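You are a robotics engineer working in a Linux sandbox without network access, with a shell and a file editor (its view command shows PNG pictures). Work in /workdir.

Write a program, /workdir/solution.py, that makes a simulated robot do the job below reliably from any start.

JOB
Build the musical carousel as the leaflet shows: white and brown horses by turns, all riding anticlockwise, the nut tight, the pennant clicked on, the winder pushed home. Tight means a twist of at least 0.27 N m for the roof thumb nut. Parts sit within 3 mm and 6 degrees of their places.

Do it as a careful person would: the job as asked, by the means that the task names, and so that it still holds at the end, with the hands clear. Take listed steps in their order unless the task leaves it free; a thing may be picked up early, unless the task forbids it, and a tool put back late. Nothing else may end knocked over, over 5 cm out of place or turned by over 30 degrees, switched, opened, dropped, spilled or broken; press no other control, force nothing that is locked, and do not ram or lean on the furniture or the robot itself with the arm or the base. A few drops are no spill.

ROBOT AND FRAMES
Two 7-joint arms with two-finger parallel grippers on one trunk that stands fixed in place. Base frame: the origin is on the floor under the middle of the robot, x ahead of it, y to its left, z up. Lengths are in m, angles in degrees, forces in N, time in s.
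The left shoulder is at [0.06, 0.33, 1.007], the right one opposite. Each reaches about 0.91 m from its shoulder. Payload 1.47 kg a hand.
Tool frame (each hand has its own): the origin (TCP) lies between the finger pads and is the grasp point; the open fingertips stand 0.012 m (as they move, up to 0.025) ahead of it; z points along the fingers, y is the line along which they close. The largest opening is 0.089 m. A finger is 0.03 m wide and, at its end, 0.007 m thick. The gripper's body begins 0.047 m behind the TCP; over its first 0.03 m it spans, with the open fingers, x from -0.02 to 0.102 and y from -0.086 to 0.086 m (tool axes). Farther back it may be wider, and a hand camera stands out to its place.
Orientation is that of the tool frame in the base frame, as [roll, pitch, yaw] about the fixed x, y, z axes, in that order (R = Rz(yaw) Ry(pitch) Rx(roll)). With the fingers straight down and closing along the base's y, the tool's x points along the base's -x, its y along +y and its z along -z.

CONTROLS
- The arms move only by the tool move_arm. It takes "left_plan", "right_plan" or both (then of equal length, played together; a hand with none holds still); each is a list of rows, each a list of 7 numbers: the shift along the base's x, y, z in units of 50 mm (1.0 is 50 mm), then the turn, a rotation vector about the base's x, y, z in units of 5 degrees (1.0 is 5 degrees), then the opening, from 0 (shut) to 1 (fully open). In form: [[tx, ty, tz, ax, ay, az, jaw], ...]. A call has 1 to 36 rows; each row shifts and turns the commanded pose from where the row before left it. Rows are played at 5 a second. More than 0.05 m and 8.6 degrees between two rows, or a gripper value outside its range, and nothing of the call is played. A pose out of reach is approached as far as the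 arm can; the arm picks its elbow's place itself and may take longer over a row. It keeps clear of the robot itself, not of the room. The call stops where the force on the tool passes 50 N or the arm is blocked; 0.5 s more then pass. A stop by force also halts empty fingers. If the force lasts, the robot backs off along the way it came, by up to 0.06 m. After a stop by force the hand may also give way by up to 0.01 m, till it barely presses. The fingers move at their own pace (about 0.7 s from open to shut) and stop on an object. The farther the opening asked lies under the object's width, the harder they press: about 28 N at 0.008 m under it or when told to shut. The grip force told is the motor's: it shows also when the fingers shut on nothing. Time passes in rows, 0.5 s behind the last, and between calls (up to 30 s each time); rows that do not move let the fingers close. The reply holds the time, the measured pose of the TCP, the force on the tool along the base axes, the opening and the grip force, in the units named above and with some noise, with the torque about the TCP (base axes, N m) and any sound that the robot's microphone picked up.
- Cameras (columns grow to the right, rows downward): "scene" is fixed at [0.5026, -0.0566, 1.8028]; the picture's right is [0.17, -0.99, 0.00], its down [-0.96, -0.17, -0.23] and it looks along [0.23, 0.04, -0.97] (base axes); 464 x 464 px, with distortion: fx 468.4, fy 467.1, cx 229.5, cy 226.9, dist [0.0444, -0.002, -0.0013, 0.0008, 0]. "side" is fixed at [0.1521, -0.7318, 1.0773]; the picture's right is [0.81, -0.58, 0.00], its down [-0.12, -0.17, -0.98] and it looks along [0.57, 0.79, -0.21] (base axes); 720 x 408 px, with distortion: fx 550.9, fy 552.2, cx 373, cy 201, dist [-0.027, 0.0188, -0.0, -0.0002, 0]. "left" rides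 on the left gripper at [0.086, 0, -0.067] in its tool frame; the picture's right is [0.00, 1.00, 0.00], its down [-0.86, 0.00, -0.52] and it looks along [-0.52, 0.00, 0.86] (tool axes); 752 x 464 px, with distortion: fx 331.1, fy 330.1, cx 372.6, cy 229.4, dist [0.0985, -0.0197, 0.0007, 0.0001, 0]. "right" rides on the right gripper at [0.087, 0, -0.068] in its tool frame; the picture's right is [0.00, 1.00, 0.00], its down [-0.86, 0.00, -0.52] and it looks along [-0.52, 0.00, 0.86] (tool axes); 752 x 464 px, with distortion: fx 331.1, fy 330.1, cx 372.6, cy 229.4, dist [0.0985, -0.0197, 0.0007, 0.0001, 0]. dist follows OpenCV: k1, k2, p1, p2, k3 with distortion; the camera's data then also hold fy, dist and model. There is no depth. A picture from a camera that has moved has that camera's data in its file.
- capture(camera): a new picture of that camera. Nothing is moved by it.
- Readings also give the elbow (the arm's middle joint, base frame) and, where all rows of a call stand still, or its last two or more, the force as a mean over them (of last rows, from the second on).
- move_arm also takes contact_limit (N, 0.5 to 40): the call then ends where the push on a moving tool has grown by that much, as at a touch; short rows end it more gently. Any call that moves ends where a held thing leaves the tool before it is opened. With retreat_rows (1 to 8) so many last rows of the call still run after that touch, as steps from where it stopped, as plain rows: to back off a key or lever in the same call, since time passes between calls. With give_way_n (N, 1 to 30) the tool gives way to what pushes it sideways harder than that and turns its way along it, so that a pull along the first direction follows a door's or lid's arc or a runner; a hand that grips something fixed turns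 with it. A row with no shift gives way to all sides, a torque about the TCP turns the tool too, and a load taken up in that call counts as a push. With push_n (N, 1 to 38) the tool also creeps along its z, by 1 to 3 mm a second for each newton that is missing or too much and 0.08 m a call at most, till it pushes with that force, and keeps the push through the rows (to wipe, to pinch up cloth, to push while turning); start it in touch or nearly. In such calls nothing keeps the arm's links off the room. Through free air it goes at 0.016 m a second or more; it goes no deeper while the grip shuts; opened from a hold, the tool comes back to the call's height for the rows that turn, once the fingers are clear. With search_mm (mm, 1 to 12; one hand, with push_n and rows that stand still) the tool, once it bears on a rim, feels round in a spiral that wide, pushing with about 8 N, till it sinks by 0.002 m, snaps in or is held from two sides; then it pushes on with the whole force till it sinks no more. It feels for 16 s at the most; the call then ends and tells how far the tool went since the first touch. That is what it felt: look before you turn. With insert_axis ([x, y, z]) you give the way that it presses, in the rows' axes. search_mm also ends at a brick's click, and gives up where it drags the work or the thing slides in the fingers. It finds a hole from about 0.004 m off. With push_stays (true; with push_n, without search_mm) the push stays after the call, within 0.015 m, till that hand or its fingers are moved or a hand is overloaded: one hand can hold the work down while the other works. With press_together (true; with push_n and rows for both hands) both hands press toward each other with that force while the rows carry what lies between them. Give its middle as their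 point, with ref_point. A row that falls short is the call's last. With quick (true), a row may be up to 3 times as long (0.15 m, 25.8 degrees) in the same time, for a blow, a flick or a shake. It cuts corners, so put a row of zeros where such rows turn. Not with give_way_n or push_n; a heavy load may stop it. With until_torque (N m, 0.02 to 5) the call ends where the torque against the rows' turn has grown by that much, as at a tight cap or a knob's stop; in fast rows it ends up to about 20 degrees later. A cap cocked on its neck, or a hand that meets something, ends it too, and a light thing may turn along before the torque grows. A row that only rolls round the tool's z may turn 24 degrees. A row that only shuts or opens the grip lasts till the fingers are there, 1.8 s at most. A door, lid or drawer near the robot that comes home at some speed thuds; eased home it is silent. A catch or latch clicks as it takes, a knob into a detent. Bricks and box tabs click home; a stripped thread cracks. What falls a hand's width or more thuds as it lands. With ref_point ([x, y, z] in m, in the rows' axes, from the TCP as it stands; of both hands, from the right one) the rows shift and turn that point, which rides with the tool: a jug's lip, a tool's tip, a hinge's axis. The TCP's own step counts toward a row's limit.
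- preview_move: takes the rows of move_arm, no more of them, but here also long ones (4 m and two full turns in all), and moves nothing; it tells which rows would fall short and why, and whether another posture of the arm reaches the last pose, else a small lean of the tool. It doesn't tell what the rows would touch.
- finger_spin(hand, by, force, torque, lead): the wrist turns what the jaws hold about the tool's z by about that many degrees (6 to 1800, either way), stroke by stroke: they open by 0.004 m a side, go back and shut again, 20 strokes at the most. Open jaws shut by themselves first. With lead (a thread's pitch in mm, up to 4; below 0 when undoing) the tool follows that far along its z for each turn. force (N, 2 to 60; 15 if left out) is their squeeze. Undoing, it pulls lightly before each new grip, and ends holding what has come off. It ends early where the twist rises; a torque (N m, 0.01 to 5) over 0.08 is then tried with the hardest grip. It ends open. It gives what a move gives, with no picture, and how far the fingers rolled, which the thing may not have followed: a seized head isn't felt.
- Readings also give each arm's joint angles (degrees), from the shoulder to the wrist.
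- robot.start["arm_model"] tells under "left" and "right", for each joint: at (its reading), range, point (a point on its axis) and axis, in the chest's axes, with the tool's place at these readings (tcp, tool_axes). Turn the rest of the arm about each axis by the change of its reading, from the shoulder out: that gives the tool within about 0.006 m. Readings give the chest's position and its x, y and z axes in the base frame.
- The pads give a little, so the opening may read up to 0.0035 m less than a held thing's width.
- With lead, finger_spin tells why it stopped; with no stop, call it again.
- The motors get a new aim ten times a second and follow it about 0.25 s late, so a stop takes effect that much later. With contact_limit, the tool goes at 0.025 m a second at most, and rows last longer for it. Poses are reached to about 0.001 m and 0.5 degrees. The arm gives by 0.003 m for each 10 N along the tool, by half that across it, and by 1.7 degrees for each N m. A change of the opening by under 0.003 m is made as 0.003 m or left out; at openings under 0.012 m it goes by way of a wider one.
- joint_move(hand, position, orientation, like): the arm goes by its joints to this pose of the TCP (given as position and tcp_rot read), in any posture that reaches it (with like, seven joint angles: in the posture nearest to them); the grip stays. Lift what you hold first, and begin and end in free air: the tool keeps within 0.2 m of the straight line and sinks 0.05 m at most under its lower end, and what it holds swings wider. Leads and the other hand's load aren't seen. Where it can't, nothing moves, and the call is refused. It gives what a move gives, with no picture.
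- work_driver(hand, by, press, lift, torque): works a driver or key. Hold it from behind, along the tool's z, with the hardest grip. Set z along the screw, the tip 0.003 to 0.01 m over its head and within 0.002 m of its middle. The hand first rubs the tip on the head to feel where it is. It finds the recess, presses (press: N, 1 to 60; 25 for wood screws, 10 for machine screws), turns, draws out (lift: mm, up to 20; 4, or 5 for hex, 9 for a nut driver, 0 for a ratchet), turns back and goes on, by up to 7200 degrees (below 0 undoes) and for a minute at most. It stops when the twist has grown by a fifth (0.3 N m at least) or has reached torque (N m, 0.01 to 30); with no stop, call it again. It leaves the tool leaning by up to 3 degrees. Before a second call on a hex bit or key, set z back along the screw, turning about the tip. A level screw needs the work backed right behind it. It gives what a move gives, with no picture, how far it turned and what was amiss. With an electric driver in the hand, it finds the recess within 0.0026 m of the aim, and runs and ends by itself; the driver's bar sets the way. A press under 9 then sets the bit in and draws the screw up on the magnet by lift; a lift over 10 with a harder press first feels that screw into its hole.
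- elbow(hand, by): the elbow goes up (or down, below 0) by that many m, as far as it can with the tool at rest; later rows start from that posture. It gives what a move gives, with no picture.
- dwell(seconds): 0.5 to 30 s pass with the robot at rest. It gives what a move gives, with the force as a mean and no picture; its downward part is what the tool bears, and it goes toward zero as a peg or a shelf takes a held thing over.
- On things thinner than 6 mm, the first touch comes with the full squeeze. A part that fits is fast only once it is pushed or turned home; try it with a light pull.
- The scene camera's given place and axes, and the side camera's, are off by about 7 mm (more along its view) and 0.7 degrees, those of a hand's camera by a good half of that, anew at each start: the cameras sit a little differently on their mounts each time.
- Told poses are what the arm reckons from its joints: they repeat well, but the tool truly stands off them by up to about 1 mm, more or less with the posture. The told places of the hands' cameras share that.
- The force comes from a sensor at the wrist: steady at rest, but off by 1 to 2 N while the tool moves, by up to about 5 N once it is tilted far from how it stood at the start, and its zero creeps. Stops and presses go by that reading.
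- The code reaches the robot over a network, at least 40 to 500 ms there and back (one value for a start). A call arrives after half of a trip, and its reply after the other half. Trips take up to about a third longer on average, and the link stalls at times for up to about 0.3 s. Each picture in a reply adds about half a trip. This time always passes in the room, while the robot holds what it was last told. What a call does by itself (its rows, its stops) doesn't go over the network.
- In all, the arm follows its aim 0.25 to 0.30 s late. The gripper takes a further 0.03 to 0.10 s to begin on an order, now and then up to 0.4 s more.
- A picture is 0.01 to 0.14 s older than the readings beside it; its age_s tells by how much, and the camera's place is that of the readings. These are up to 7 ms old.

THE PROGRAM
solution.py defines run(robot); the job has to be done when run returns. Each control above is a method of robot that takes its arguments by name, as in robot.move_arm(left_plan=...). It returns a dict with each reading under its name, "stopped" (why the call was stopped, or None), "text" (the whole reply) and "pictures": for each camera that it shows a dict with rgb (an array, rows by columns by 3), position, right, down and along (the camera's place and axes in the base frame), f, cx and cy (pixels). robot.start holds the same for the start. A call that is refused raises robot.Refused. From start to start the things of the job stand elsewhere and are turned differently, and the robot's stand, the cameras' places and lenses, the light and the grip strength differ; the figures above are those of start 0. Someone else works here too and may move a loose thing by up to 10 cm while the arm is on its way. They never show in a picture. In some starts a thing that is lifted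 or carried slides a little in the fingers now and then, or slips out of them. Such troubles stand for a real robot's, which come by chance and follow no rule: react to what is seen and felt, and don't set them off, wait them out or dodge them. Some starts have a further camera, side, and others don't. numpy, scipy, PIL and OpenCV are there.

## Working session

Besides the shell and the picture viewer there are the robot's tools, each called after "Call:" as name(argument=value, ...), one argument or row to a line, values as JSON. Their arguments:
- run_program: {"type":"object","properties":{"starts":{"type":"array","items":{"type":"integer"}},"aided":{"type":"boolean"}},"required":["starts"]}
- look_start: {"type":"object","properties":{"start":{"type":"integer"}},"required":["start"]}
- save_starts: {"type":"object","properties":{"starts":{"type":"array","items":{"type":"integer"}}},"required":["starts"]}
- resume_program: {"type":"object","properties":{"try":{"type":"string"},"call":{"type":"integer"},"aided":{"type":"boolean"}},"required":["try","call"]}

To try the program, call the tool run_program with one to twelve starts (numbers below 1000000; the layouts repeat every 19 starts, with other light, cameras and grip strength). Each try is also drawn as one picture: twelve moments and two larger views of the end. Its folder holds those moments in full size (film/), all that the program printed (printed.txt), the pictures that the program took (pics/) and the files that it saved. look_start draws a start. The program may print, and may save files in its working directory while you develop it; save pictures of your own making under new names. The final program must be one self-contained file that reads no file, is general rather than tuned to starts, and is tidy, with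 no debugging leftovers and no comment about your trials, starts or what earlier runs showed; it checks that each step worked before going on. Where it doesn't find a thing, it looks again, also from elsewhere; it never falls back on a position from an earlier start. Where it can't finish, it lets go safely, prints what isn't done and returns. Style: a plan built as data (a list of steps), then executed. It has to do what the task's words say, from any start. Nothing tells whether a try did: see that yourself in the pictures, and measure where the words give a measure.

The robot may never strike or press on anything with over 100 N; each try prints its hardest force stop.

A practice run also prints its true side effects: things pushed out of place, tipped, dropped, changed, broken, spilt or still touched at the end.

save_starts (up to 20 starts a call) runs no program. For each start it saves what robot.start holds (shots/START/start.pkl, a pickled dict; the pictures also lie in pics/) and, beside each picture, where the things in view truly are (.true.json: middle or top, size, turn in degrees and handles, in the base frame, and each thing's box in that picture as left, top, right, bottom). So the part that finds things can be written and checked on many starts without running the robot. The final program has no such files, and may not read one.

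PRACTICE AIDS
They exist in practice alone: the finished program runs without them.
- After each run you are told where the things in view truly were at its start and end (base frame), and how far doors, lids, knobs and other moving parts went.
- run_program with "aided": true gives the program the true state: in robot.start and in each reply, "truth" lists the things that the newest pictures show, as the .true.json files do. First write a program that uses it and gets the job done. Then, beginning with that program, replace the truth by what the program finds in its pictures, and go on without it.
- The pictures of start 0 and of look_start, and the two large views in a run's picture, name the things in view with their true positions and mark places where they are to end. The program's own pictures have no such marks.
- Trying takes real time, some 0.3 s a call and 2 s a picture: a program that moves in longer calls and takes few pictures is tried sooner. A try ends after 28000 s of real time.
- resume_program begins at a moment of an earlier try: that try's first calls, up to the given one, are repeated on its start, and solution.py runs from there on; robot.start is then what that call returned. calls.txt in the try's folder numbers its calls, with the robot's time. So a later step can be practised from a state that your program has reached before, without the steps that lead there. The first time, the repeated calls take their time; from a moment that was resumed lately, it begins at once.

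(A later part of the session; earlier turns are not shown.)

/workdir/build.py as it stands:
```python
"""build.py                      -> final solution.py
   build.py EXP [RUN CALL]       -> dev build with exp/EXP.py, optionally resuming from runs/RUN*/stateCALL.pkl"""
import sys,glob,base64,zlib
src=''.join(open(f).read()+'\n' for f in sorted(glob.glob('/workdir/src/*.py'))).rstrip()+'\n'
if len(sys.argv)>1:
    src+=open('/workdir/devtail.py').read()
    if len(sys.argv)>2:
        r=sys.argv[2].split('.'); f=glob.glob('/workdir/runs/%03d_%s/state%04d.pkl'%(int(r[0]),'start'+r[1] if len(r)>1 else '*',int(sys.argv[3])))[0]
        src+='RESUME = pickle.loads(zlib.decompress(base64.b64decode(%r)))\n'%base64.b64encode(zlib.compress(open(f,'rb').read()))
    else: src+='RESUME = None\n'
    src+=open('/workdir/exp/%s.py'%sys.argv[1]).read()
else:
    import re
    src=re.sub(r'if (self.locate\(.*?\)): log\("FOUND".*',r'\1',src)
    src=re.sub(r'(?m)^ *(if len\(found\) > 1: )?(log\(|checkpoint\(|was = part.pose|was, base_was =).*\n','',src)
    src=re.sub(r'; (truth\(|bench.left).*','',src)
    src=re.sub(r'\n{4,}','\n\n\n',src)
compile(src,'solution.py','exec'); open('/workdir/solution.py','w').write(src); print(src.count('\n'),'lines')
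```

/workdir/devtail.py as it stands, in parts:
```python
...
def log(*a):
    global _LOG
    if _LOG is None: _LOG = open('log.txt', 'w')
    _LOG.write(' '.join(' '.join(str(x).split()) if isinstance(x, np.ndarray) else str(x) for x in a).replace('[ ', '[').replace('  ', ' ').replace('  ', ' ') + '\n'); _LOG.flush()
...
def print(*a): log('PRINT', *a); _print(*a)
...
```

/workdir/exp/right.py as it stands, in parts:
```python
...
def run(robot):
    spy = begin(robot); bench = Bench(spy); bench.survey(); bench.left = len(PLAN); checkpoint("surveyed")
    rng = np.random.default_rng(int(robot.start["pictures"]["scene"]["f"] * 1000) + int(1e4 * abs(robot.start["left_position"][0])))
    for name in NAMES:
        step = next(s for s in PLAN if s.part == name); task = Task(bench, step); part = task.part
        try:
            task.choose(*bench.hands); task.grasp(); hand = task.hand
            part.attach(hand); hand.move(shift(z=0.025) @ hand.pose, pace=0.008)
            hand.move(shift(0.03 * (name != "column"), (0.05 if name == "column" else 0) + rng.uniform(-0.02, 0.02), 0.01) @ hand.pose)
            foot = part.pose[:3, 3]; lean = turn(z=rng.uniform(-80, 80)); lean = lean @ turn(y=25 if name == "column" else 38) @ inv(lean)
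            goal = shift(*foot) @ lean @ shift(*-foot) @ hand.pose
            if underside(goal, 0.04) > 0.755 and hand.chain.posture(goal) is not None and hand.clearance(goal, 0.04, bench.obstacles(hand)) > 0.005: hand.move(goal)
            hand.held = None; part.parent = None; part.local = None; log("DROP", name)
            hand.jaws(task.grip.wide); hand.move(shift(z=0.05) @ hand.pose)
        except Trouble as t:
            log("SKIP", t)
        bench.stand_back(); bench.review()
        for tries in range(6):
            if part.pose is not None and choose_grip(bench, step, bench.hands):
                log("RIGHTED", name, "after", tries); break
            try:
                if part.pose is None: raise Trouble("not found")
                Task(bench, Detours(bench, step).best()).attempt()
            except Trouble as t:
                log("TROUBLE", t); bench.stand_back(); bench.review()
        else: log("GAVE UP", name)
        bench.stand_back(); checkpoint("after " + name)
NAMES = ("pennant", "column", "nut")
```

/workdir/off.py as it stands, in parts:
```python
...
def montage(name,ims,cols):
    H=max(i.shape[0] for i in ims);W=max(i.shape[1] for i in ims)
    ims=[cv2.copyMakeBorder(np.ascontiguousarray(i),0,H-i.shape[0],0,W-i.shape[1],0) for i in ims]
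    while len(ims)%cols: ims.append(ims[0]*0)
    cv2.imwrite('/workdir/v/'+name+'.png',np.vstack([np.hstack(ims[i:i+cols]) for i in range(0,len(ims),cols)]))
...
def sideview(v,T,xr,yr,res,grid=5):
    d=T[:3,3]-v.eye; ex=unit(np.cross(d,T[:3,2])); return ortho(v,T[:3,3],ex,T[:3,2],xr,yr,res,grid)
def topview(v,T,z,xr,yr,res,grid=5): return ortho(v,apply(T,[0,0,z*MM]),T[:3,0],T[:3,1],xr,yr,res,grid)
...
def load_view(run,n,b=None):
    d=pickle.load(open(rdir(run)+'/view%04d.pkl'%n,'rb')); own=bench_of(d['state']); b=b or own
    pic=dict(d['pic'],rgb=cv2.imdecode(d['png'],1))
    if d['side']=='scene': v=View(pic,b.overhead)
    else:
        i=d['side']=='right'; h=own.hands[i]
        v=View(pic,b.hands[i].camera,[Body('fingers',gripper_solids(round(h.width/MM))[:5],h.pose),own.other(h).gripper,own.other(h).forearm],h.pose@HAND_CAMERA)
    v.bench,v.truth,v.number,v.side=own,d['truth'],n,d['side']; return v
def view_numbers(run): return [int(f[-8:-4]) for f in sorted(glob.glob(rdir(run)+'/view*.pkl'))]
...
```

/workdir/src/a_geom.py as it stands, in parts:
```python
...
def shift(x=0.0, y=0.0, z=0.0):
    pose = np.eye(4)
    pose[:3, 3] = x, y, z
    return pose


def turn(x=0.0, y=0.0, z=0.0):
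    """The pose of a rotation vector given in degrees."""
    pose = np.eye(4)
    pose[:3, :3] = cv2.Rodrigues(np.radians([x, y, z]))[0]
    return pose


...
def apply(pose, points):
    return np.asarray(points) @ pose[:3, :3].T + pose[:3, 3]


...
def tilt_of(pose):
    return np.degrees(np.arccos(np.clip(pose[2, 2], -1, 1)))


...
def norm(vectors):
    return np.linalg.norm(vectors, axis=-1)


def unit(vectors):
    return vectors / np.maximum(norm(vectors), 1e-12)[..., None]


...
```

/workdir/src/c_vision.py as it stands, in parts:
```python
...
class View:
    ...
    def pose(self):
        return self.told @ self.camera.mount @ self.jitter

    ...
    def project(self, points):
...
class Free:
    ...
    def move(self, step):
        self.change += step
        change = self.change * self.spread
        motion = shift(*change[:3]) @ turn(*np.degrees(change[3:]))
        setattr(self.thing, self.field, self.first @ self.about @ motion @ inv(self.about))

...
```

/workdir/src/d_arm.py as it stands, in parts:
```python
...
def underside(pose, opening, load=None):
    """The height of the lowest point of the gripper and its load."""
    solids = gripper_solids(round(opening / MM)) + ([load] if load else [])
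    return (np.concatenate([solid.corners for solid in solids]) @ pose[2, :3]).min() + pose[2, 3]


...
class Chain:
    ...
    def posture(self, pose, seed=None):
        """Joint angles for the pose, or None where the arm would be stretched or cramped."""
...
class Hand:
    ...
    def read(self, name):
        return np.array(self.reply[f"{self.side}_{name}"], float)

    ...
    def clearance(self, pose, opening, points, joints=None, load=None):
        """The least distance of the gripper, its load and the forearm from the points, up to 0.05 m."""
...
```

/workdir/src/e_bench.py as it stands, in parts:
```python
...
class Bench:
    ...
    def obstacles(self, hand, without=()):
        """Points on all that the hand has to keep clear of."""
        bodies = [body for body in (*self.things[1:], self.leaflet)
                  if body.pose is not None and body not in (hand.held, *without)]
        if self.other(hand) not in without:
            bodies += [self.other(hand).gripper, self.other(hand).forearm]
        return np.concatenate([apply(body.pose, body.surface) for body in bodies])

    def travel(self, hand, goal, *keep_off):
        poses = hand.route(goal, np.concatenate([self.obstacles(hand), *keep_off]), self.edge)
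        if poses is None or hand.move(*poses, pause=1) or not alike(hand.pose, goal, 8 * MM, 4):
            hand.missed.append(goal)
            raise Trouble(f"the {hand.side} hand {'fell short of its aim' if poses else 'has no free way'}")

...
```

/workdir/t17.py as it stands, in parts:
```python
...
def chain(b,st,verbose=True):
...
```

Call:
run_program(
  starts=[1,2,3,4,5,6],
  aided=true,
)

```text
start 1: the program ran to its end; ended at 401 s after 141 calls; force stops 0; side effects: none; picture: runs/059_start1/film.png
truly, at the start (base frame, m): carousel drum middle [0.707, 0.003, 0.854], turned -90.0 degrees; music movement middle [0.582, 0.17, 0.762], turned -90.0 degrees; drum cover middle [0.777, 0.284, 0.756], turned -90.0 degrees; carousel platform middle [0.617, 0.288, 0.758], turned -90.0 degrees; white carousel horse middle [0.578, -0.133, 0.797], turned -90.0 degrees; brown carousel horse middle [0.578, -0.223, 0.797], turned -90.0 degrees; white carousel horse middle [0.578, -0.313, 0.797], turned -90.0 degrees; brown carousel horse middle [0.643, -0.178, 0.797], turned -90.0 degrees; mirror column middle [0.641, -0.281, 0.792], turned -90.0 degrees; carousel roof middle [0.766, -0.271, 0.769], turned -90.0 degrees; carousel winder middle [0.657, 0.169, 0.764], turned -90.0 degrees; roof thumb nut middle [0.577, 0.095, 0.761], turned -90.0 degrees; carousel pennant middle [0.577, -0.042, 0.768], turned -90.0 degrees
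truly, at the end (base frame, m): carousel drum middle [0.707, 0.003, 0.854], turned -90.0 degrees; music movement middle [0.582, 0.17, 0.762], turned -90.0 degrees; drum cover middle [0.777, 0.284, 0.756], turned -90.0 degrees; carousel platform middle [0.617, 0.288, 0.758], turned -90.0 degrees; white carousel horse middle [0.578, -0.133, 0.797], turned -90.0 degrees; brown carousel horse middle [0.578, -0.223, 0.797], turned -90.0 degrees; white carousel horse middle [0.578, -0.313, 0.797], turned -90.0 degrees; brown carousel horse middle [0.643, -0.178, 0.797], turned -90.0 degrees; mirror column middle [0.649, -0.225, 0.792], turned -87.0 degrees; carousel roof middle [0.766, -0.271, 0.769], turned -90.0 degrees; carousel winder middle [0.657, 0.169, 0.764], turned -90.0 degrees; roof thumb nut middle [0.599, 0.1, 0.761], turned -76.0 degrees; carousel pennant middle [0.607, -0.037, 0.768], turned -86.0 degrees

start 2: the program ran to its end; ended at 385 s after 140 calls; force stops 0; side effects: none; picture: runs/059_start2/film.png
truly, at the start (base frame, m): carousel drum middle [0.704, 0.017, 0.854], turned -92.0 degrees; music movement middle [0.584, 0.188, 0.762], turned -92.0 degrees; drum cover middle [0.782, 0.297, 0.756], turned -92.0 degrees; carousel platform middle [0.622, 0.304, 0.758], turned -92.0 degrees; white carousel horse middle [0.571, -0.114, 0.797], turned -92.0 degrees; brown carousel horse middle [0.569, -0.204, 0.797], turned -92.0 degrees; white carousel horse middle [0.566, -0.294, 0.797], turned -92.0 degrees; brown carousel horse middle [0.635, -0.161, 0.797], turned -92.0 degrees; mirror column middle [0.63, -0.264, 0.792], turned -92.0 degrees; carousel roof middle [0.756, -0.258, 0.769], turned -92.0 degrees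; carousel winder middle [0.659, 0.185, 0.764], turned -92.0 degrees; roof thumb nut middle [0.577, 0.113, 0.761], turned -92.0 degrees; carousel pennant middle [0.572, -0.024, 0.768], turned -92.0 degrees
truly, at the end (base frame, m): carousel drum middle [0.704, 0.017, 0.854], turned -92.0 degrees; music movement middle [0.584, 0.188, 0.762], turned -92.0 degrees; drum cover middle [0.782, 0.297, 0.756], turned -92.0 degrees; carousel platform middle [0.622, 0.304, 0.758], turned -92.0 degrees; white carousel horse middle [0.571, -0.114, 0.797], turned -92.0 degrees; brown carousel horse middle [0.569, -0.204, 0.797], turned -92.0 degrees; white carousel horse middle [0.566, -0.294, 0.797], turned -92.0 degrees; brown carousel horse middle [0.635, -0.161, 0.797], turned -92.0 degrees; mirror column middle [0.638, -0.205, 0.792], turned -91.0 degrees; carousel roof middle [0.756, -0.258, 0.769], turned -92.0 degrees; carousel winder middle [0.659, 0.185, 0.764], turned -92.0 degrees; roof thumb nut middle [0.614, 0.096, 0.761], turned -79.0 degrees; carousel pennant middle [0.603, -0.012, 0.768], turned -88.0 degrees

start 3: the program ran to its end; ended at 482 s after 157 calls; force stops 0; side effects: none; picture: runs/059_start3/film.png
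truly, at the start (base frame, m): carousel drum middle [0.71, -0.002, 0.854], turned -90.0 degrees; music movement middle [0.585, 0.165, 0.762], turned -90.0 degrees; drum cover middle [0.78, 0.28, 0.756], turned -90.0 degrees; carousel platform middle [0.62, 0.283, 0.758], turned -90.0 degrees; white carousel horse middle [0.581, -0.137, 0.797], turned -90.0 degrees; brown carousel horse middle [0.581, -0.227, 0.797], turned -90.0 degrees; white carousel horse middle [0.581, -0.317, 0.797], turned -90.0 degrees; brown carousel horse middle [0.646, -0.182, 0.797], turned -90.0 degrees; mirror column middle [0.645, -0.285, 0.792], turned -90.0 degrees; carousel roof middle [0.77, -0.275, 0.769], turned -90.0 degrees; carousel winder middle [0.66, 0.164, 0.764], turned -90.0 degrees; roof thumb nut middle [0.58, 0.09, 0.761], turned -90.0 degrees; carousel pennant middle [0.58, -0.047, 0.768], turned -90.0 degrees; carousel project board middle [0.71, 0.0, 0.751], turned -90.0 degrees
truly, at the end (base frame, m): carousel drum middle [0.71, -0.002, 0.854], turned -90.0 degrees; music movement middle [0.585, 0.165, 0.762], turned -90.0 degrees; drum cover middle [0.78, 0.28, 0.756], turned -90.0 degrees; carousel platform middle [0.62, 0.283, 0.758], turned -90.0 degrees; white carousel horse middle [0.581, -0.137, 0.797], turned -90.0 degrees; brown carousel horse middle [0.582, -0.227, 0.797], turned -90.0 degrees; white carousel horse middle [0.581, -0.318, 0.797], turned -90.0 degrees; brown carousel horse middle [0.646, -0.183, 0.797], turned -90.0 degrees; mirror column middle [0.812, -0.118, 0.792], turned 84.0 degrees; carousel roof middle [0.77, -0.275, 0.769], turned -90.0 degrees; carousel winder middle [0.66, 0.164, 0.764], turned -90.0 degrees; roof thumb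 nut middle [0.616, 0.1, 0.761], turned -100.0 degrees; carousel pennant middle [0.609, -0.028, 0.768], turned -85.0 degrees

start 4: the program ran to its end; ended at 378 s after 136 calls; force stops 0; side effects: none; picture: runs/059_start4/film.png
truly, at the start (base frame, m): carousel drum middle [0.706, -0.018, 0.854], turned -91.0 degrees; music movement middle [0.585, 0.151, 0.762], turned -91.0 degrees; drum cover middle [0.782, 0.262, 0.756], turned -91.0 degrees; carousel platform middle [0.622, 0.269, 0.758], turned -91.0 degrees; white carousel horse middle [0.574, -0.151, 0.797], turned -91.0 degrees; brown carousel horse middle [0.572, -0.241, 0.797], turned -91.0 degrees; white carousel horse middle [0.57, -0.331, 0.797], turned -91.0 degrees; brown carousel horse middle [0.638, -0.197, 0.797], turned -91.0 degrees; mirror column middle [0.635, -0.3, 0.792], turned -91.0 degrees; carousel roof middle [0.76, -0.293, 0.769], turned -91.0 degrees; carousel winder middle [0.66, 0.149, 0.764], turned -91.0 degrees; roof thumb nut middle [0.578, 0.077, 0.761], turned -91.0 degrees; carousel pennant middle [0.575, -0.06, 0.768], turned -91.0 degrees; carousel project board middle [0.706, -0.016, 0.751], turned -91.0 degrees
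truly, at the end (base frame, m): carousel drum middle [0.706, -0.018, 0.854], turned -91.0 degrees; music movement middle [0.585, 0.151, 0.762], turned -91.0 degrees; drum cover middle [0.782, 0.262, 0.756], turned -91.0 degrees; carousel platform middle [0.622, 0.269, 0.758], turned -91.0 degrees; white carousel horse middle [0.574, -0.151, 0.797], turned -91.0 degrees; brown carousel horse middle [0.573, -0.241, 0.797], turned -91.0 degrees; white carousel horse middle [0.57, -0.331, 0.797], turned -91.0 degrees; brown carousel horse middle [0.638, -0.197, 0.797], turned -91.0 degrees; mirror column middle [0.641, -0.238, 0.792], turned -83.0 degrees; carousel roof middle [0.76, -0.293, 0.769], turned -91.0 degrees; carousel winder middle [0.66, 0.149, 0.764], turned -91.0 degrees; roof thumb nut middle [0.607, 0.067, 0.761], turned -91.0 degrees; carousel pennant middle [0.605, -0.043, 0.768], turned -85.0 degrees

start 5: the program ran to its end; ended at 493 s after 166 calls; force stops 0; side effects: none; picture: runs/059_start5/film.png
truly, at the start (base frame, m): carousel drum middle [0.71, -0.002, 0.854], turned -90.0 degrees; music movement middle [0.585, 0.165, 0.762], turned -90.0 degrees; drum cover middle [0.78, 0.28, 0.756], turned -90.0 degrees; carousel platform middle [0.62, 0.283, 0.758], turned -90.0 degrees; white carousel horse middle [0.581, -0.137, 0.797], turned -90.0 degrees; brown carousel horse middle [0.581, -0.227, 0.797], turned -90.0 degrees; white carousel horse middle [0.581, -0.317, 0.797], turned -90.0 degrees; brown carousel horse middle [0.646, -0.182, 0.797], turned -90.0 degrees; mirror column middle [0.645, -0.285, 0.792], turned -90.0 degrees; carousel roof middle [0.77, -0.275, 0.769], turned -90.0 degrees;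 carousel winder middle [0.66, 0.164, 0.764], turned -90.0 degrees; roof thumb nut middle [0.58, 0.09, 0.761], turned -90.0 degrees; carousel pennant middle [0.58, -0.047, 0.768], turned -90.0 degrees
truly, at the end (base frame, m): carousel drum middle [0.71, -0.002, 0.854], turned -90.0 degrees; music movement middle [0.585, 0.165, 0.762], turned -90.0 degrees; drum cover middle [0.78, 0.28, 0.756], turned -90.0 degrees; carousel platform middle [0.62, 0.283, 0.758], turned -90.0 degrees; white carousel horse middle [0.582, -0.138, 0.797], turned -90.0 degrees; brown carousel horse middle [0.582, -0.228, 0.797], turned -90.0 degrees; white carousel horse middle [0.582, -0.318, 0.797], turned -90.0 degrees; brown carousel horse middle [0.645, -0.175, 0.797], turned -84.0 degrees; mirror column middle [0.733, 0.142, 0.792], turned -46.0 degrees; carousel roof middle [0.77, -0.275, 0.769], turned -90.0 degrees; carousel winder middle [0.66, 0.164, 0.764], turned -90.0 degrees; roof thumb nut middle [0.61, 0.075, 0.761], turned -90.0 degrees; carousel pennant middle [0.611, -0.058, 0.768], turned -82.0 degrees

start 6: the program ran to its end; ended at 379 s after 137 calls; force stops 0; side effects: none; picture: runs/059_start6/film.png
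truly, at the start (base frame, m): carousel drum middle [0.71, -0.002, 0.854], turned -90.0 degrees; music movement middle [0.585, 0.165, 0.762], turned -90.0 degrees; drum cover middle [0.78, 0.28, 0.756], turned -90.0 degrees; carousel platform middle [0.62, 0.283, 0.758], turned -90.0 degrees; white carousel horse middle [0.581, -0.137, 0.797], turned -90.0 degrees; brown carousel horse middle [0.581, -0.227, 0.797], turned -90.0 degrees; white carousel horse middle [0.581, -0.317, 0.797], turned -90.0 degrees; brown carousel horse middle [0.646, -0.182, 0.797], turned -90.0 degrees; mirror column middle [0.645, -0.285, 0.792], turned -90.0 degrees; carousel roof middle [0.77, -0.275, 0.769], turned -90.0 degrees; carousel winder middle [0.66, 0.164, 0.764], turned -90.0 degrees; roof thumb nut middle [0.58, 0.09, 0.761], turned -90.0 degrees; carousel pennant middle [0.58, -0.047, 0.768], turned -90.0 degrees; carousel project board middle [0.71, 0.0, 0.751], turned -90.0 degrees
truly, at the end (base frame, m): carousel drum middle [0.71, -0.002, 0.854], turned -90.0 degrees; music movement middle [0.585, 0.165, 0.762], turned -90.0 degrees; drum cover middle [0.78, 0.28, 0.756], turned -90.0 degrees; carousel platform middle [0.62, 0.283, 0.758], turned -90.0 degrees; white carousel horse middle [0.581, -0.137, 0.797], turned -90.0 degrees; brown carousel horse middle [0.582, -0.227, 0.797], turned -90.0 degrees; white carousel horse middle [0.581, -0.317, 0.797], turned -90.0 degrees; brown carousel horse middle [0.647, -0.177, 0.797], turned -90.0 degrees; mirror column middle [0.65, -0.227, 0.792], turned -85.0 degrees; carousel roof middle [0.77, -0.275, 0.769], turned -90.0 degrees; carousel winder middle [0.66, 0.164, 0.764], turned -90.0 degrees; roof thumb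 nut middle [0.61, 0.076, 0.761], turned -90.0 degrees; carousel pennant middle [0.61, -0.043, 0.768], turned -84.0 degrees
```

```bash
cd /workdir && for s in 1 2 3 4 5 6; do echo == $s; grep -h '^DROP\|^SKIP\|^RIGHTED\|^TROUBLE\|^GAVE\|^STEP set down\|^FOUND\|^DOWN\|^LOCATE\|^TRUE.*tilt [1-9][0-9]\|Traceback\|STOP' runs/059_start$s/log.txt | tail -n +14 | cut -c1-150; done
```

```text
== 1
LOCATE nut 0.81/0 0.81/0 0.81/0
LOCATE pennant 0.82/0 0.82/0 0.82/0
DROP pennant
LOCATE pennant 0.85/0 0.85/0 0.85/0 0.80/0 0.54/0 0.43/7
FOUND pennant [606.65 -29.63 748.98 | 0.00 0.00 yaw -84.68]
RIGHTED pennant after 0
DROP column
LOCATE column 0.60/0
FOUND column [648.49 -225.87 748.66 | 0.00 0.00 yaw -90.09]
RIGHTED column after 0
DROP nut
LOCATE nut 0.86/0 0.86/0 0.86/0 0.82/1 0.81/1 0.81/1 0.80/1
FOUND nut [598.82 99.72 748.99 | 0.00 0.00 yaw -90.09]
RIGHTED nut after 0
== 2
LOCATE nut 0.81/0 0.81/0 0.81/0
LOCATE pennant 0.74/0 0.74/0 0.74/0
DROP pennant
LOCATE pennant 0.72/0 0.72/0 0.72/0 0.67/0 0.67/0 0.66/0
FOUND pennant [602.70 -4.06 749.31 | 0.00 0.00 yaw -85.15]
RIGHTED pennant after 0
DROP column
LOCATE column 0.57/0
FOUND column [638.92 -204.12 748.53 | 0.00 0.00 yaw -91.64]
RIGHTED column after 0
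DROP nut
LOCATE nut 0.80/0 0.80/0 0.80/0 0.75/3 0.74/3 0.74/3 0.56/14
FOUND nut [613.37 96.32 749.36 | 0.00 0.00 yaw -91.64]
RIGHTED nut after 0
== 3
LOCATE nut 0.82/0 0.82/0 0.82/0
LOCATE pennant 0.77/0 0.77/0 0.77/0
DROP pennant
LOCATE pennant 0.73/0 0.73/0 0.73/0 0.64/0 0.47/0
FOUND pennant [608.73 -20.70 749.51 | 0.00 0.00 yaw -82.50]
RIGHTED pennant after 0
DROP column
LOCATE column 0.57/89
FOUND column [692.37 -332.55 762.37 | -77.99 -43.57 yaw 119.20]
TRUE column [0.672, -0.296, 0.762] off [0.65 -1.07 -1.07] yaw -151.0 believed 119.2 tilt 90 [0.744, 0.78]
STEP set down the column right heading 180 tilt 60 [-19.28 0.00 48.36 | 0.00 120.00 yaw 180.00]
TRUE column [0.672, -0.296, 0.762] off [0.74 -1.09 -1.01] yaw -151.0 believed 118.8 tilt 90 [0.744, 0.78]
TRUE column [0.812, -0.117, 0.798] off [-0.21 -1.16 1.23] yaw 84.0 believed 60.1 tilt 179 [0.754, 0.841]
 #112 move_ r n5 {'contact_limit': 2.5} t364 p[802.3 -135.2 798.1] r[-179.8 -59.9 59.9] F[0.1 -0.2 0.3] T[0.08 -0.06 -0.02] w25.6 g28 q[ 0 59 9 72 78 
DOWN column [812.52 -116.71 748.17 | -0.49 0.32 yaw 60.09] dru 77/794 cov 74/101 pla 76/261 roo 82/56 col 47/258 mov 55/43 win 77/44
TRUE column [0.812, -0.118, 0.792] off [-0.66 -1.48 0.73] yaw 84.0 believed 60.1 tilt 180 [0.749, 0.835]
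RIGHTED column after 1
DROP nut
LOCATE nut 0.80/0 0.80/0 0.78/0 0.78/0 0.62/10 0.62/10 0.62/10
FOUND nut [616.14 100.50 749.41 | 0.00 0.00 yaw -90.02]
RIGHTED nut after 0
== 4
LOCATE nut 0.82/0 0.82/0 0.82/0
LOCATE pennant 0.77/0 0.77/0 0.77/0
DROP pennant
LOCATE pennant 0.79/0 0.79/0 0.79/0 0.47/0
FOUND pennant [604.54 -35.32 749.29 | 0.00 0.00 yaw -82.35]
RIGHTED pennant after 0
DROP column
LOCATE column 0.57/0
FOUND column [641.48 -238.19 748.53 | 0.00 0.00 yaw -91.27]
RIGHTED column after 0
DROP nut
LOCATE nut 0.83/0 0.83/0 0.83/0 0.80/1 0.77/1 0.77/0 0.77/0
FOUND nut [607.50 67.42 749.28 | 0.00 0.00 yaw -91.27]
RIGHTED nut after 0
== 5
LOCATE winder 0.52/1
LOCATE nut 0.81/0 0.81/0 0.81/0
LOCATE pennant 0.74/0 0.74/0 0.74/0
DROP pennant
LOCATE pennant 0.79/0 0.79/0 0.79/0 0.75/0 0.74/0 0.54/0 0.54/2
FOUND pennant [610.31 -50.42 749.04 | 0.00 0.00 yaw -79.77]
RIGHTED pennant after 0
DROP column
LOCATE column 0.43/89 0.43/89
FOUND column [733.17 -82.82 760.73 | 11.56 -88.57 yaw -172.55]
TRUE column [0.691, -0.086, 0.762] off [0.56 2.39 0.56] yaw -87.0 believed -172.5 tilt 90 [0.743, 0.78]
STEP set down the column left heading 180 tilt 80 [-19.08 0.00 68.36 | 0.00 100.00 yaw 180.00]
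TRUE column [0.691, -0.086, 0.762] off [0.55 2.41 0.55] yaw -87.0 believed -172.3 tilt 90 [0.743, 0.78]
TRUE column [0.733, 0.141, 0.797] off [-0.55 -0.18 -0.51] yaw -45.0 believed -90.4 tilt 179 [0.754, 0.841]
 #115 move_ l n5 {'contact_limit': 2.5} t361 p[733.5 161. 817.2] r[176. -80.8 -85.9] F[0.6 0.5 1.4] T[0.13 -0.02 0. ] w25.2 g28 q[-15 74 19 55 62 81 -
DOWN column [733.24 142.60 749.17 | -0.07 -0.29 yaw -90.02] dru 84/962 cov 71/159 pla 84/289 roo 80/162 col 72/460 mov 59/383 fwhor 81/114 swhor 75/86
TRUE column [0.733, 0.142, 0.792] off [-0.02 -0.85 -0.27] yaw -46.0 believed -90.0 tilt 180 [0.749, 0.835]
RIGHTED column after 1
DROP nut
LOCATE nut 0.80/0 0.80/0 0.80/0 0.79/2 0.75/1 0.75/1 0.74/1
FOUND nut [609.84 75.15 748.76 | 0.00 0.00 yaw -90.08]
RIGHTED nut after 0
== 6
LOCATE winder 0.66/1
LOCATE nut 0.88/0 0.88/0 0.88/0
LOCATE pennant 0.82/0 0.82/0 0.82/0
DROP pennant
LOCATE pennant 0.86/0 0.86/0 0.80/0 0.55/0 0.53/0 0.41/41 0.38/33
FOUND pennant [608.78 -35.83 749.13 | 0.00 0.00 yaw -81.63]
RIGHTED pennant after 0
DROP column
LOCATE column 0.64/0
FOUND column [649.38 -227.40 748.47 | 0.00 0.00 yaw -90.01]
RIGHTED column after 0
DROP nut
LOCATE nut 0.89/0 0.89/0 0.89/0 0.85/1 0.85/1 0.85/1 0.85/1
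FOUND nut [609.34 76.10 749.11 | 0.00 0.00 yaw -90.01]
RIGHTED nut after 0
```

```bash
cd /workdir && cat > t46.py <<'E'
from off import *
ims=[]
for run in ('59.3','59.5'):
    for flipped in (0,1):
        cand=[]
        for n in view_numbers(run):
            v=load_view(run,n)
            if v.side=='scene': continue
            x=[x for x in v.truth if x['name'].endswith('column')]
            c=v.bench.parts['column']
            if not x or c.pose is None or abs(x[0]['tilt']-180*flipped)>3 or norm(c.middle-x[0]['centre'])>0.005: continue
            p=apply(c.pose,(0,0,0.086)); px=v.project(p[None])[0]; d=norm(p-v.eye)
            if 30<px[0]<720 and 30<px[1]<430: cand.append((d,n,v,c.pose,unit(v.eye-p)[2]))
        top=sorted([c for c in cand if c[4]>0.6],key=lambda c:c[0])[:1]; side=sorted([c for c in cand if c[4]<0.3],key=lambda c:c[0])[:1]
        for d,n,v,T,_ in top: ims.append(topview(v,T,86,(-18,18),(-18,18),0.1)); print(run,flipped,'top',n,d)
        for d,n,v,T,_ in side:
            ims.append(sideview(v,T,(-18,18),(-10,26),0.1)); ims.append(sideview(v,T,(-18,18),(60,96),0.1)); print(run,flipped,'side',n,d)
montage('colends',ims,4)
E
python t46.py
```

```text
59.3 0 top 56 0.231822176769669
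59.3 0 side 27 0.41112127067771215
59.3 1 top 108 0.08475282776666371
59.3 1 side 152 0.3245665404570243
59.5 0 top 55 0.17815090017911633
59.5 0 side 27 0.4047555406879489
59.5 1 top 112 0.10147248213452412
59.5 1 side 113 0.2566465127418833
```

View /workdir/v/colends.png

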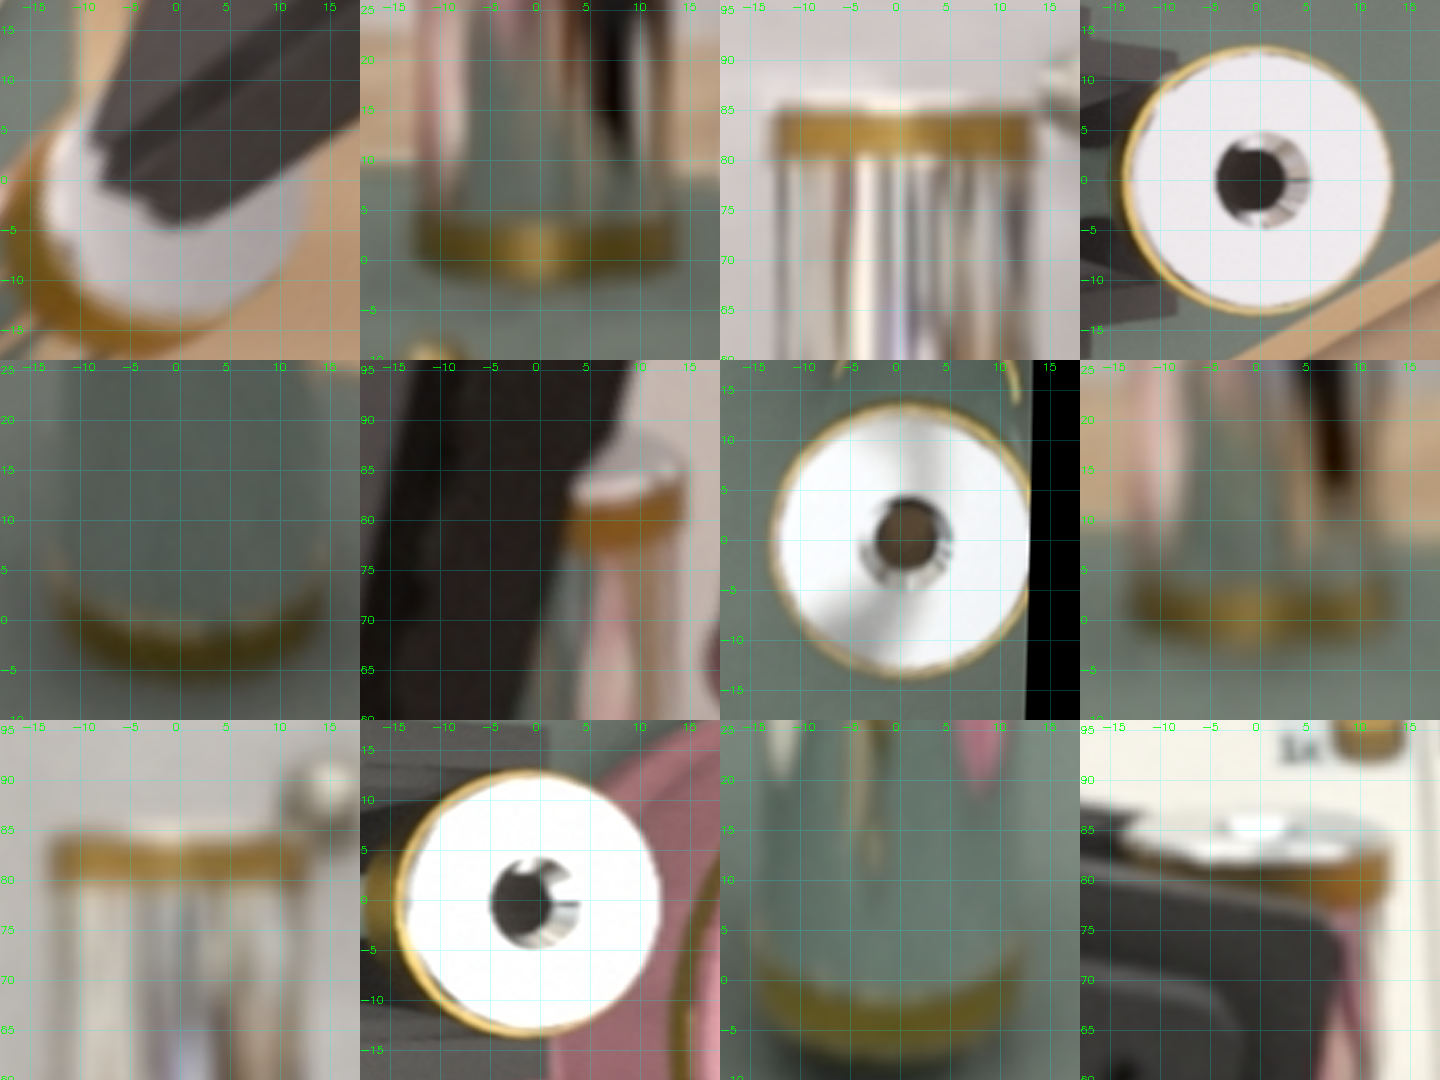

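```bash
cd /workdir && python - <<'E'
s=open('exp/right.py').read()
a=s.index('            hand.move(shift(0.03 *'); b=s.index('            hand.held = None; part.parent')
s=s[:a]+'''            hand.move(shift(z=0.02) @ hand.pose)
            for _ in range(200):
                here = part.pose[:3, 3]; at = np.r_[rng.uniform(0.6, 0.64), rng.uniform(-0.1, 0.1), 0.749 + rng.uniform(0.03, 0.06)]
                tip = (62 if name == "pennant" else -80) * 1.0
                goal = shift(*at) @ turn(z=rng.uniform(-180, 180)) @ shift(*-here) @ hand.pose
                pivot = apply(goal, part.local[:3, 3]); axis = goal[:3, 1]
                goal = shift(*pivot) @ turn(*(axis * tip)) @ shift(*-pivot) @ goal
                j = hand.chain.posture(goal)
                if j is not None and underside(goal, 0.04) > 0.755 and hand.clearance(goal, 0.04, bench.obstacles(hand), j, hand.load) > 0.015:
                    with suppress(Trouble): bench.travel(hand, goal); break
'''+s[b:]
s=s.replace('NAMES = ("pennant", "column", "nut")','NAMES = ("pennant", "nut", "pennant")').replace('log("DROP", name)','log("DROP", name, "tool tilt %.0f" % (180 - tilt_of(hand.pose)))')
open('exp/right.py','w').write(s)
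E
python build.py right
```

```text
2418 lines
```

Call:
run_program(
  starts=[1,2,4,6],
  aided=true,
)

```text
start 1: the program ran to its end; ended at 660 s after 221 calls; force stops 0; side effects: none; picture: runs/060_start1/film.png
truly, at the start (base frame, m): carousel drum middle [0.707, 0.003, 0.854], turned -90.0 degrees; music movement middle [0.582, 0.17, 0.762], turned -90.0 degrees; drum cover middle [0.777, 0.284, 0.756], turned -90.0 degrees; carousel platform middle [0.617, 0.288, 0.758], turned -90.0 degrees; white carousel horse middle [0.578, -0.133, 0.797], turned -90.0 degrees; brown carousel horse middle [0.578, -0.223, 0.797], turned -90.0 degrees; white carousel horse middle [0.578, -0.313, 0.797], turned -90.0 degrees; brown carousel horse middle [0.643, -0.178, 0.797], turned -90.0 degrees; mirror column middle [0.641, -0.281, 0.792], turned -90.0 degrees; carousel roof middle [0.766, -0.271, 0.769], turned -90.0 degrees; carousel winder middle [0.657, 0.169, 0.764], turned -90.0 degrees; roof thumb nut middle [0.577, 0.095, 0.761], turned -90.0 degrees; carousel pennant middle [0.577, -0.042, 0.768], turned -90.0 degrees
truly, at the end (base frame, m): carousel drum middle [0.707, 0.003, 0.854], turned -90.0 degrees; music movement middle [0.582, 0.17, 0.762], turned -90.0 degrees; drum cover middle [0.777, 0.284, 0.756], turned -90.0 degrees; carousel platform middle [0.617, 0.288, 0.758], turned -90.0 degrees; white carousel horse middle [0.578, -0.133, 0.797], turned -90.0 degrees; brown carousel horse middle [0.578, -0.223, 0.797], turned -90.0 degrees; white carousel horse middle [0.578, -0.313, 0.797], turned -90.0 degrees; brown carousel horse middle [0.643, -0.178, 0.797], turned -90.0 degrees; mirror column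 middle [0.641, -0.281, 0.792], turned -90.0 degrees; carousel roof middle [0.766, -0.271, 0.769], turned -90.0 degrees; carousel winder middle [0.657, 0.169, 0.764], turned -90.0 degrees; roof thumb nut middle [0.58, 0.088, 0.761], turned -14.0 degrees; carousel pennant middle [0.605, 0.032, 0.768], turned 19.0 degrees

start 2: the program ran to its end; ended at 724 s after 244 calls; force stops 0; side effects: none; picture: runs/060_start2/film.png
truly, at the start (base frame, m): carousel drum middle [0.704, 0.017, 0.854], turned -92.0 degrees; music movement middle [0.584, 0.188, 0.762], turned -92.0 degrees; drum cover middle [0.782, 0.297, 0.756], turned -92.0 degrees; carousel platform middle [0.622, 0.304, 0.758], turned -92.0 degrees; white carousel horse middle [0.571, -0.114, 0.797], turned -92.0 degrees; brown carousel horse middle [0.569, -0.204, 0.797], turned -92.0 degrees; white carousel horse middle [0.566, -0.294, 0.797], turned -92.0 degrees; brown carousel horse middle [0.635, -0.161, 0.797], turned -92.0 degrees; mirror column middle [0.63, -0.264, 0.792], turned -92.0 degrees; carousel roof middle [0.756, -0.258, 0.769], turned -92.0 degrees; carousel winder middle [0.659, 0.185, 0.764], turned -92.0 degrees; roof thumb nut middle [0.577, 0.113, 0.761], turned -92.0 degrees; carousel pennant middle [0.572, -0.024, 0.768], turned -92.0 degrees
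truly, at the end (base frame, m): carousel drum middle [0.704, 0.017, 0.854], turned -92.0 degrees; music movement middle [0.584, 0.188, 0.762], turned -92.0 degrees; drum cover middle [0.782, 0.297, 0.756], turned -92.0 degrees; carousel platform middle [0.622, 0.304, 0.758], turned -92.0 degrees; white carousel horse middle [0.571, -0.115, 0.797], turned -92.0 degrees; brown carousel horse middle [0.569, -0.205, 0.797], turned -92.0 degrees; white carousel horse middle [0.566, -0.295, 0.797], turned -92.0 degrees; brown carousel horse middle [0.635, -0.162, 0.797], turned -92.0 degrees; mirror column middle [0.63, -0.264, 0.792], turned -92.0 degrees; carousel roof middle [0.756, -0.258, 0.769], turned -92.0 degrees; carousel winder middle [0.659, 0.185, 0.764], turned -92.0 degrees; roof thumb nut middle [0.578, 0.106, 0.761], turned -56.0 degrees; carousel pennant middle [0.61, -0.056, 0.768], turned 0.0 degrees

start 4: the program ran to its end; ended at 670 s after 228 calls; force stops 0; side effects: none; picture: runs/060_start4/film.png
truly, at the start (base frame, m): carousel drum middle [0.706, -0.018, 0.854], turned -91.0 degrees; music movement middle [0.585, 0.151, 0.762], turned -91.0 degrees; drum cover middle [0.782, 0.262, 0.756], turned -91.0 degrees; carousel platform middle [0.622, 0.269, 0.758], turned -91.0 degrees; white carousel horse middle [0.574, -0.151, 0.797], turned -91.0 degrees; brown carousel horse middle [0.572, -0.241, 0.797], turned -91.0 degrees; white carousel horse middle [0.57, -0.331, 0.797], turned -91.0 degrees; brown carousel horse middle [0.638, -0.197, 0.797], turned -91.0 degrees; mirror column middle [0.635, -0.3, 0.792], turned -91.0 degrees; carousel roof middle [0.76, -0.293, 0.769], turned -91.0 degrees; carousel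 winder middle [0.66, 0.149, 0.764], turned -91.0 degrees; roof thumb nut middle [0.578, 0.077, 0.761], turned -91.0 degrees; carousel pennant middle [0.575, -0.06, 0.768], turned -91.0 degrees; carousel project board middle [0.706, -0.016, 0.751], turned -91.0 degrees
truly, at the end (base frame, m): carousel drum middle [0.706, -0.018, 0.854], turned -91.0 degrees; music movement middle [0.585, 0.151, 0.762], turned -91.0 degrees; drum cover middle [0.782, 0.262, 0.756], turned -91.0 degrees; carousel platform middle [0.622, 0.269, 0.758], turned -91.0 degrees; white carousel horse middle [0.575, -0.151, 0.797], turned -91.0 degrees; brown carousel horse middle [0.573, -0.241, 0.797], turned -91.0 degrees; white carousel horse middle [0.571, -0.331, 0.797], turned -91.0 degrees; brown carousel horse middle [0.638, -0.197, 0.797], turned -91.0 degrees; mirror column middle [0.635, -0.3, 0.792], turned -91.0 degrees; carousel roof middle [0.76, -0.293, 0.769], turned -91.0 degrees; carousel winder middle [0.66, 0.149, 0.764], turned -91.0 degrees; roof thumb nut middle [0.581, 0.072, 0.761], turned -71.0 degrees; carousel pennant middle [0.598, 0.027, 0.768], turned 169.0 degrees

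start 6: the program ran to its end; ended at 662 s after 242 calls; force stops 0; side effects: none; picture: runs/060_start6/film.png
truly, at the start (base frame, m): carousel drum middle [0.71, -0.002, 0.854], turned -90.0 degrees; music movement middle [0.585, 0.165, 0.762], turned -90.0 degrees; drum cover middle [0.78, 0.28, 0.756], turned -90.0 degrees; carousel platform middle [0.62, 0.283, 0.758], turned -90.0 degrees; white carousel horse middle [0.581, -0.137, 0.797], turned -90.0 degrees; brown carousel horse middle [0.581, -0.227, 0.797], turned -90.0 degrees; white carousel horse middle [0.581, -0.317, 0.797], turned -90.0 degrees; brown carousel horse middle [0.646, -0.182, 0.797], turned -90.0 degrees; mirror column middle [0.645, -0.285, 0.792], turned -90.0 degrees; carousel roof middle [0.77, -0.275, 0.769], turned -90.0 degrees; carousel winder middle [0.66, 0.164, 0.764], turned -90.0 degrees; roof thumb nut middle [0.58, 0.09, 0.761], turned -90.0 degrees; carousel pennant middle [0.58, -0.047, 0.768], turned -90.0 degrees; carousel project board middle [0.71, 0.0, 0.751], turned -90.0 degrees
truly, at the end (base frame, m): carousel drum middle [0.71, -0.002, 0.854], turned -90.0 degrees; music movement middle [0.585, 0.165, 0.762], turned -90.0 degrees; drum cover middle [0.78, 0.28, 0.756], turned -90.0 degrees; carousel platform middle [0.62, 0.283, 0.758], turned -90.0 degrees; white carousel horse middle [0.582, -0.138, 0.797], turned -90.0 degrees; brown carousel horse middle [0.582, -0.228, 0.797], turned -90.0 degrees; white carousel horse middle [0.582, -0.318, 0.797], turned -90.0 degrees; brown carousel horse middle [0.646, -0.183, 0.797], turned -90.0 degrees; mirror column middle [0.645, -0.285, 0.792], turned -90.0 degrees; carousel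 roof middle [0.77, -0.275, 0.769], turned -90.0 degrees; carousel winder middle [0.66, 0.164, 0.764], turned -90.0 degrees; roof thumb nut middle [0.576, 0.081, 0.761], turned -76.0 degrees; carousel pennant middle [0.601, 0.024, 0.768], turned -36.0 degrees
```

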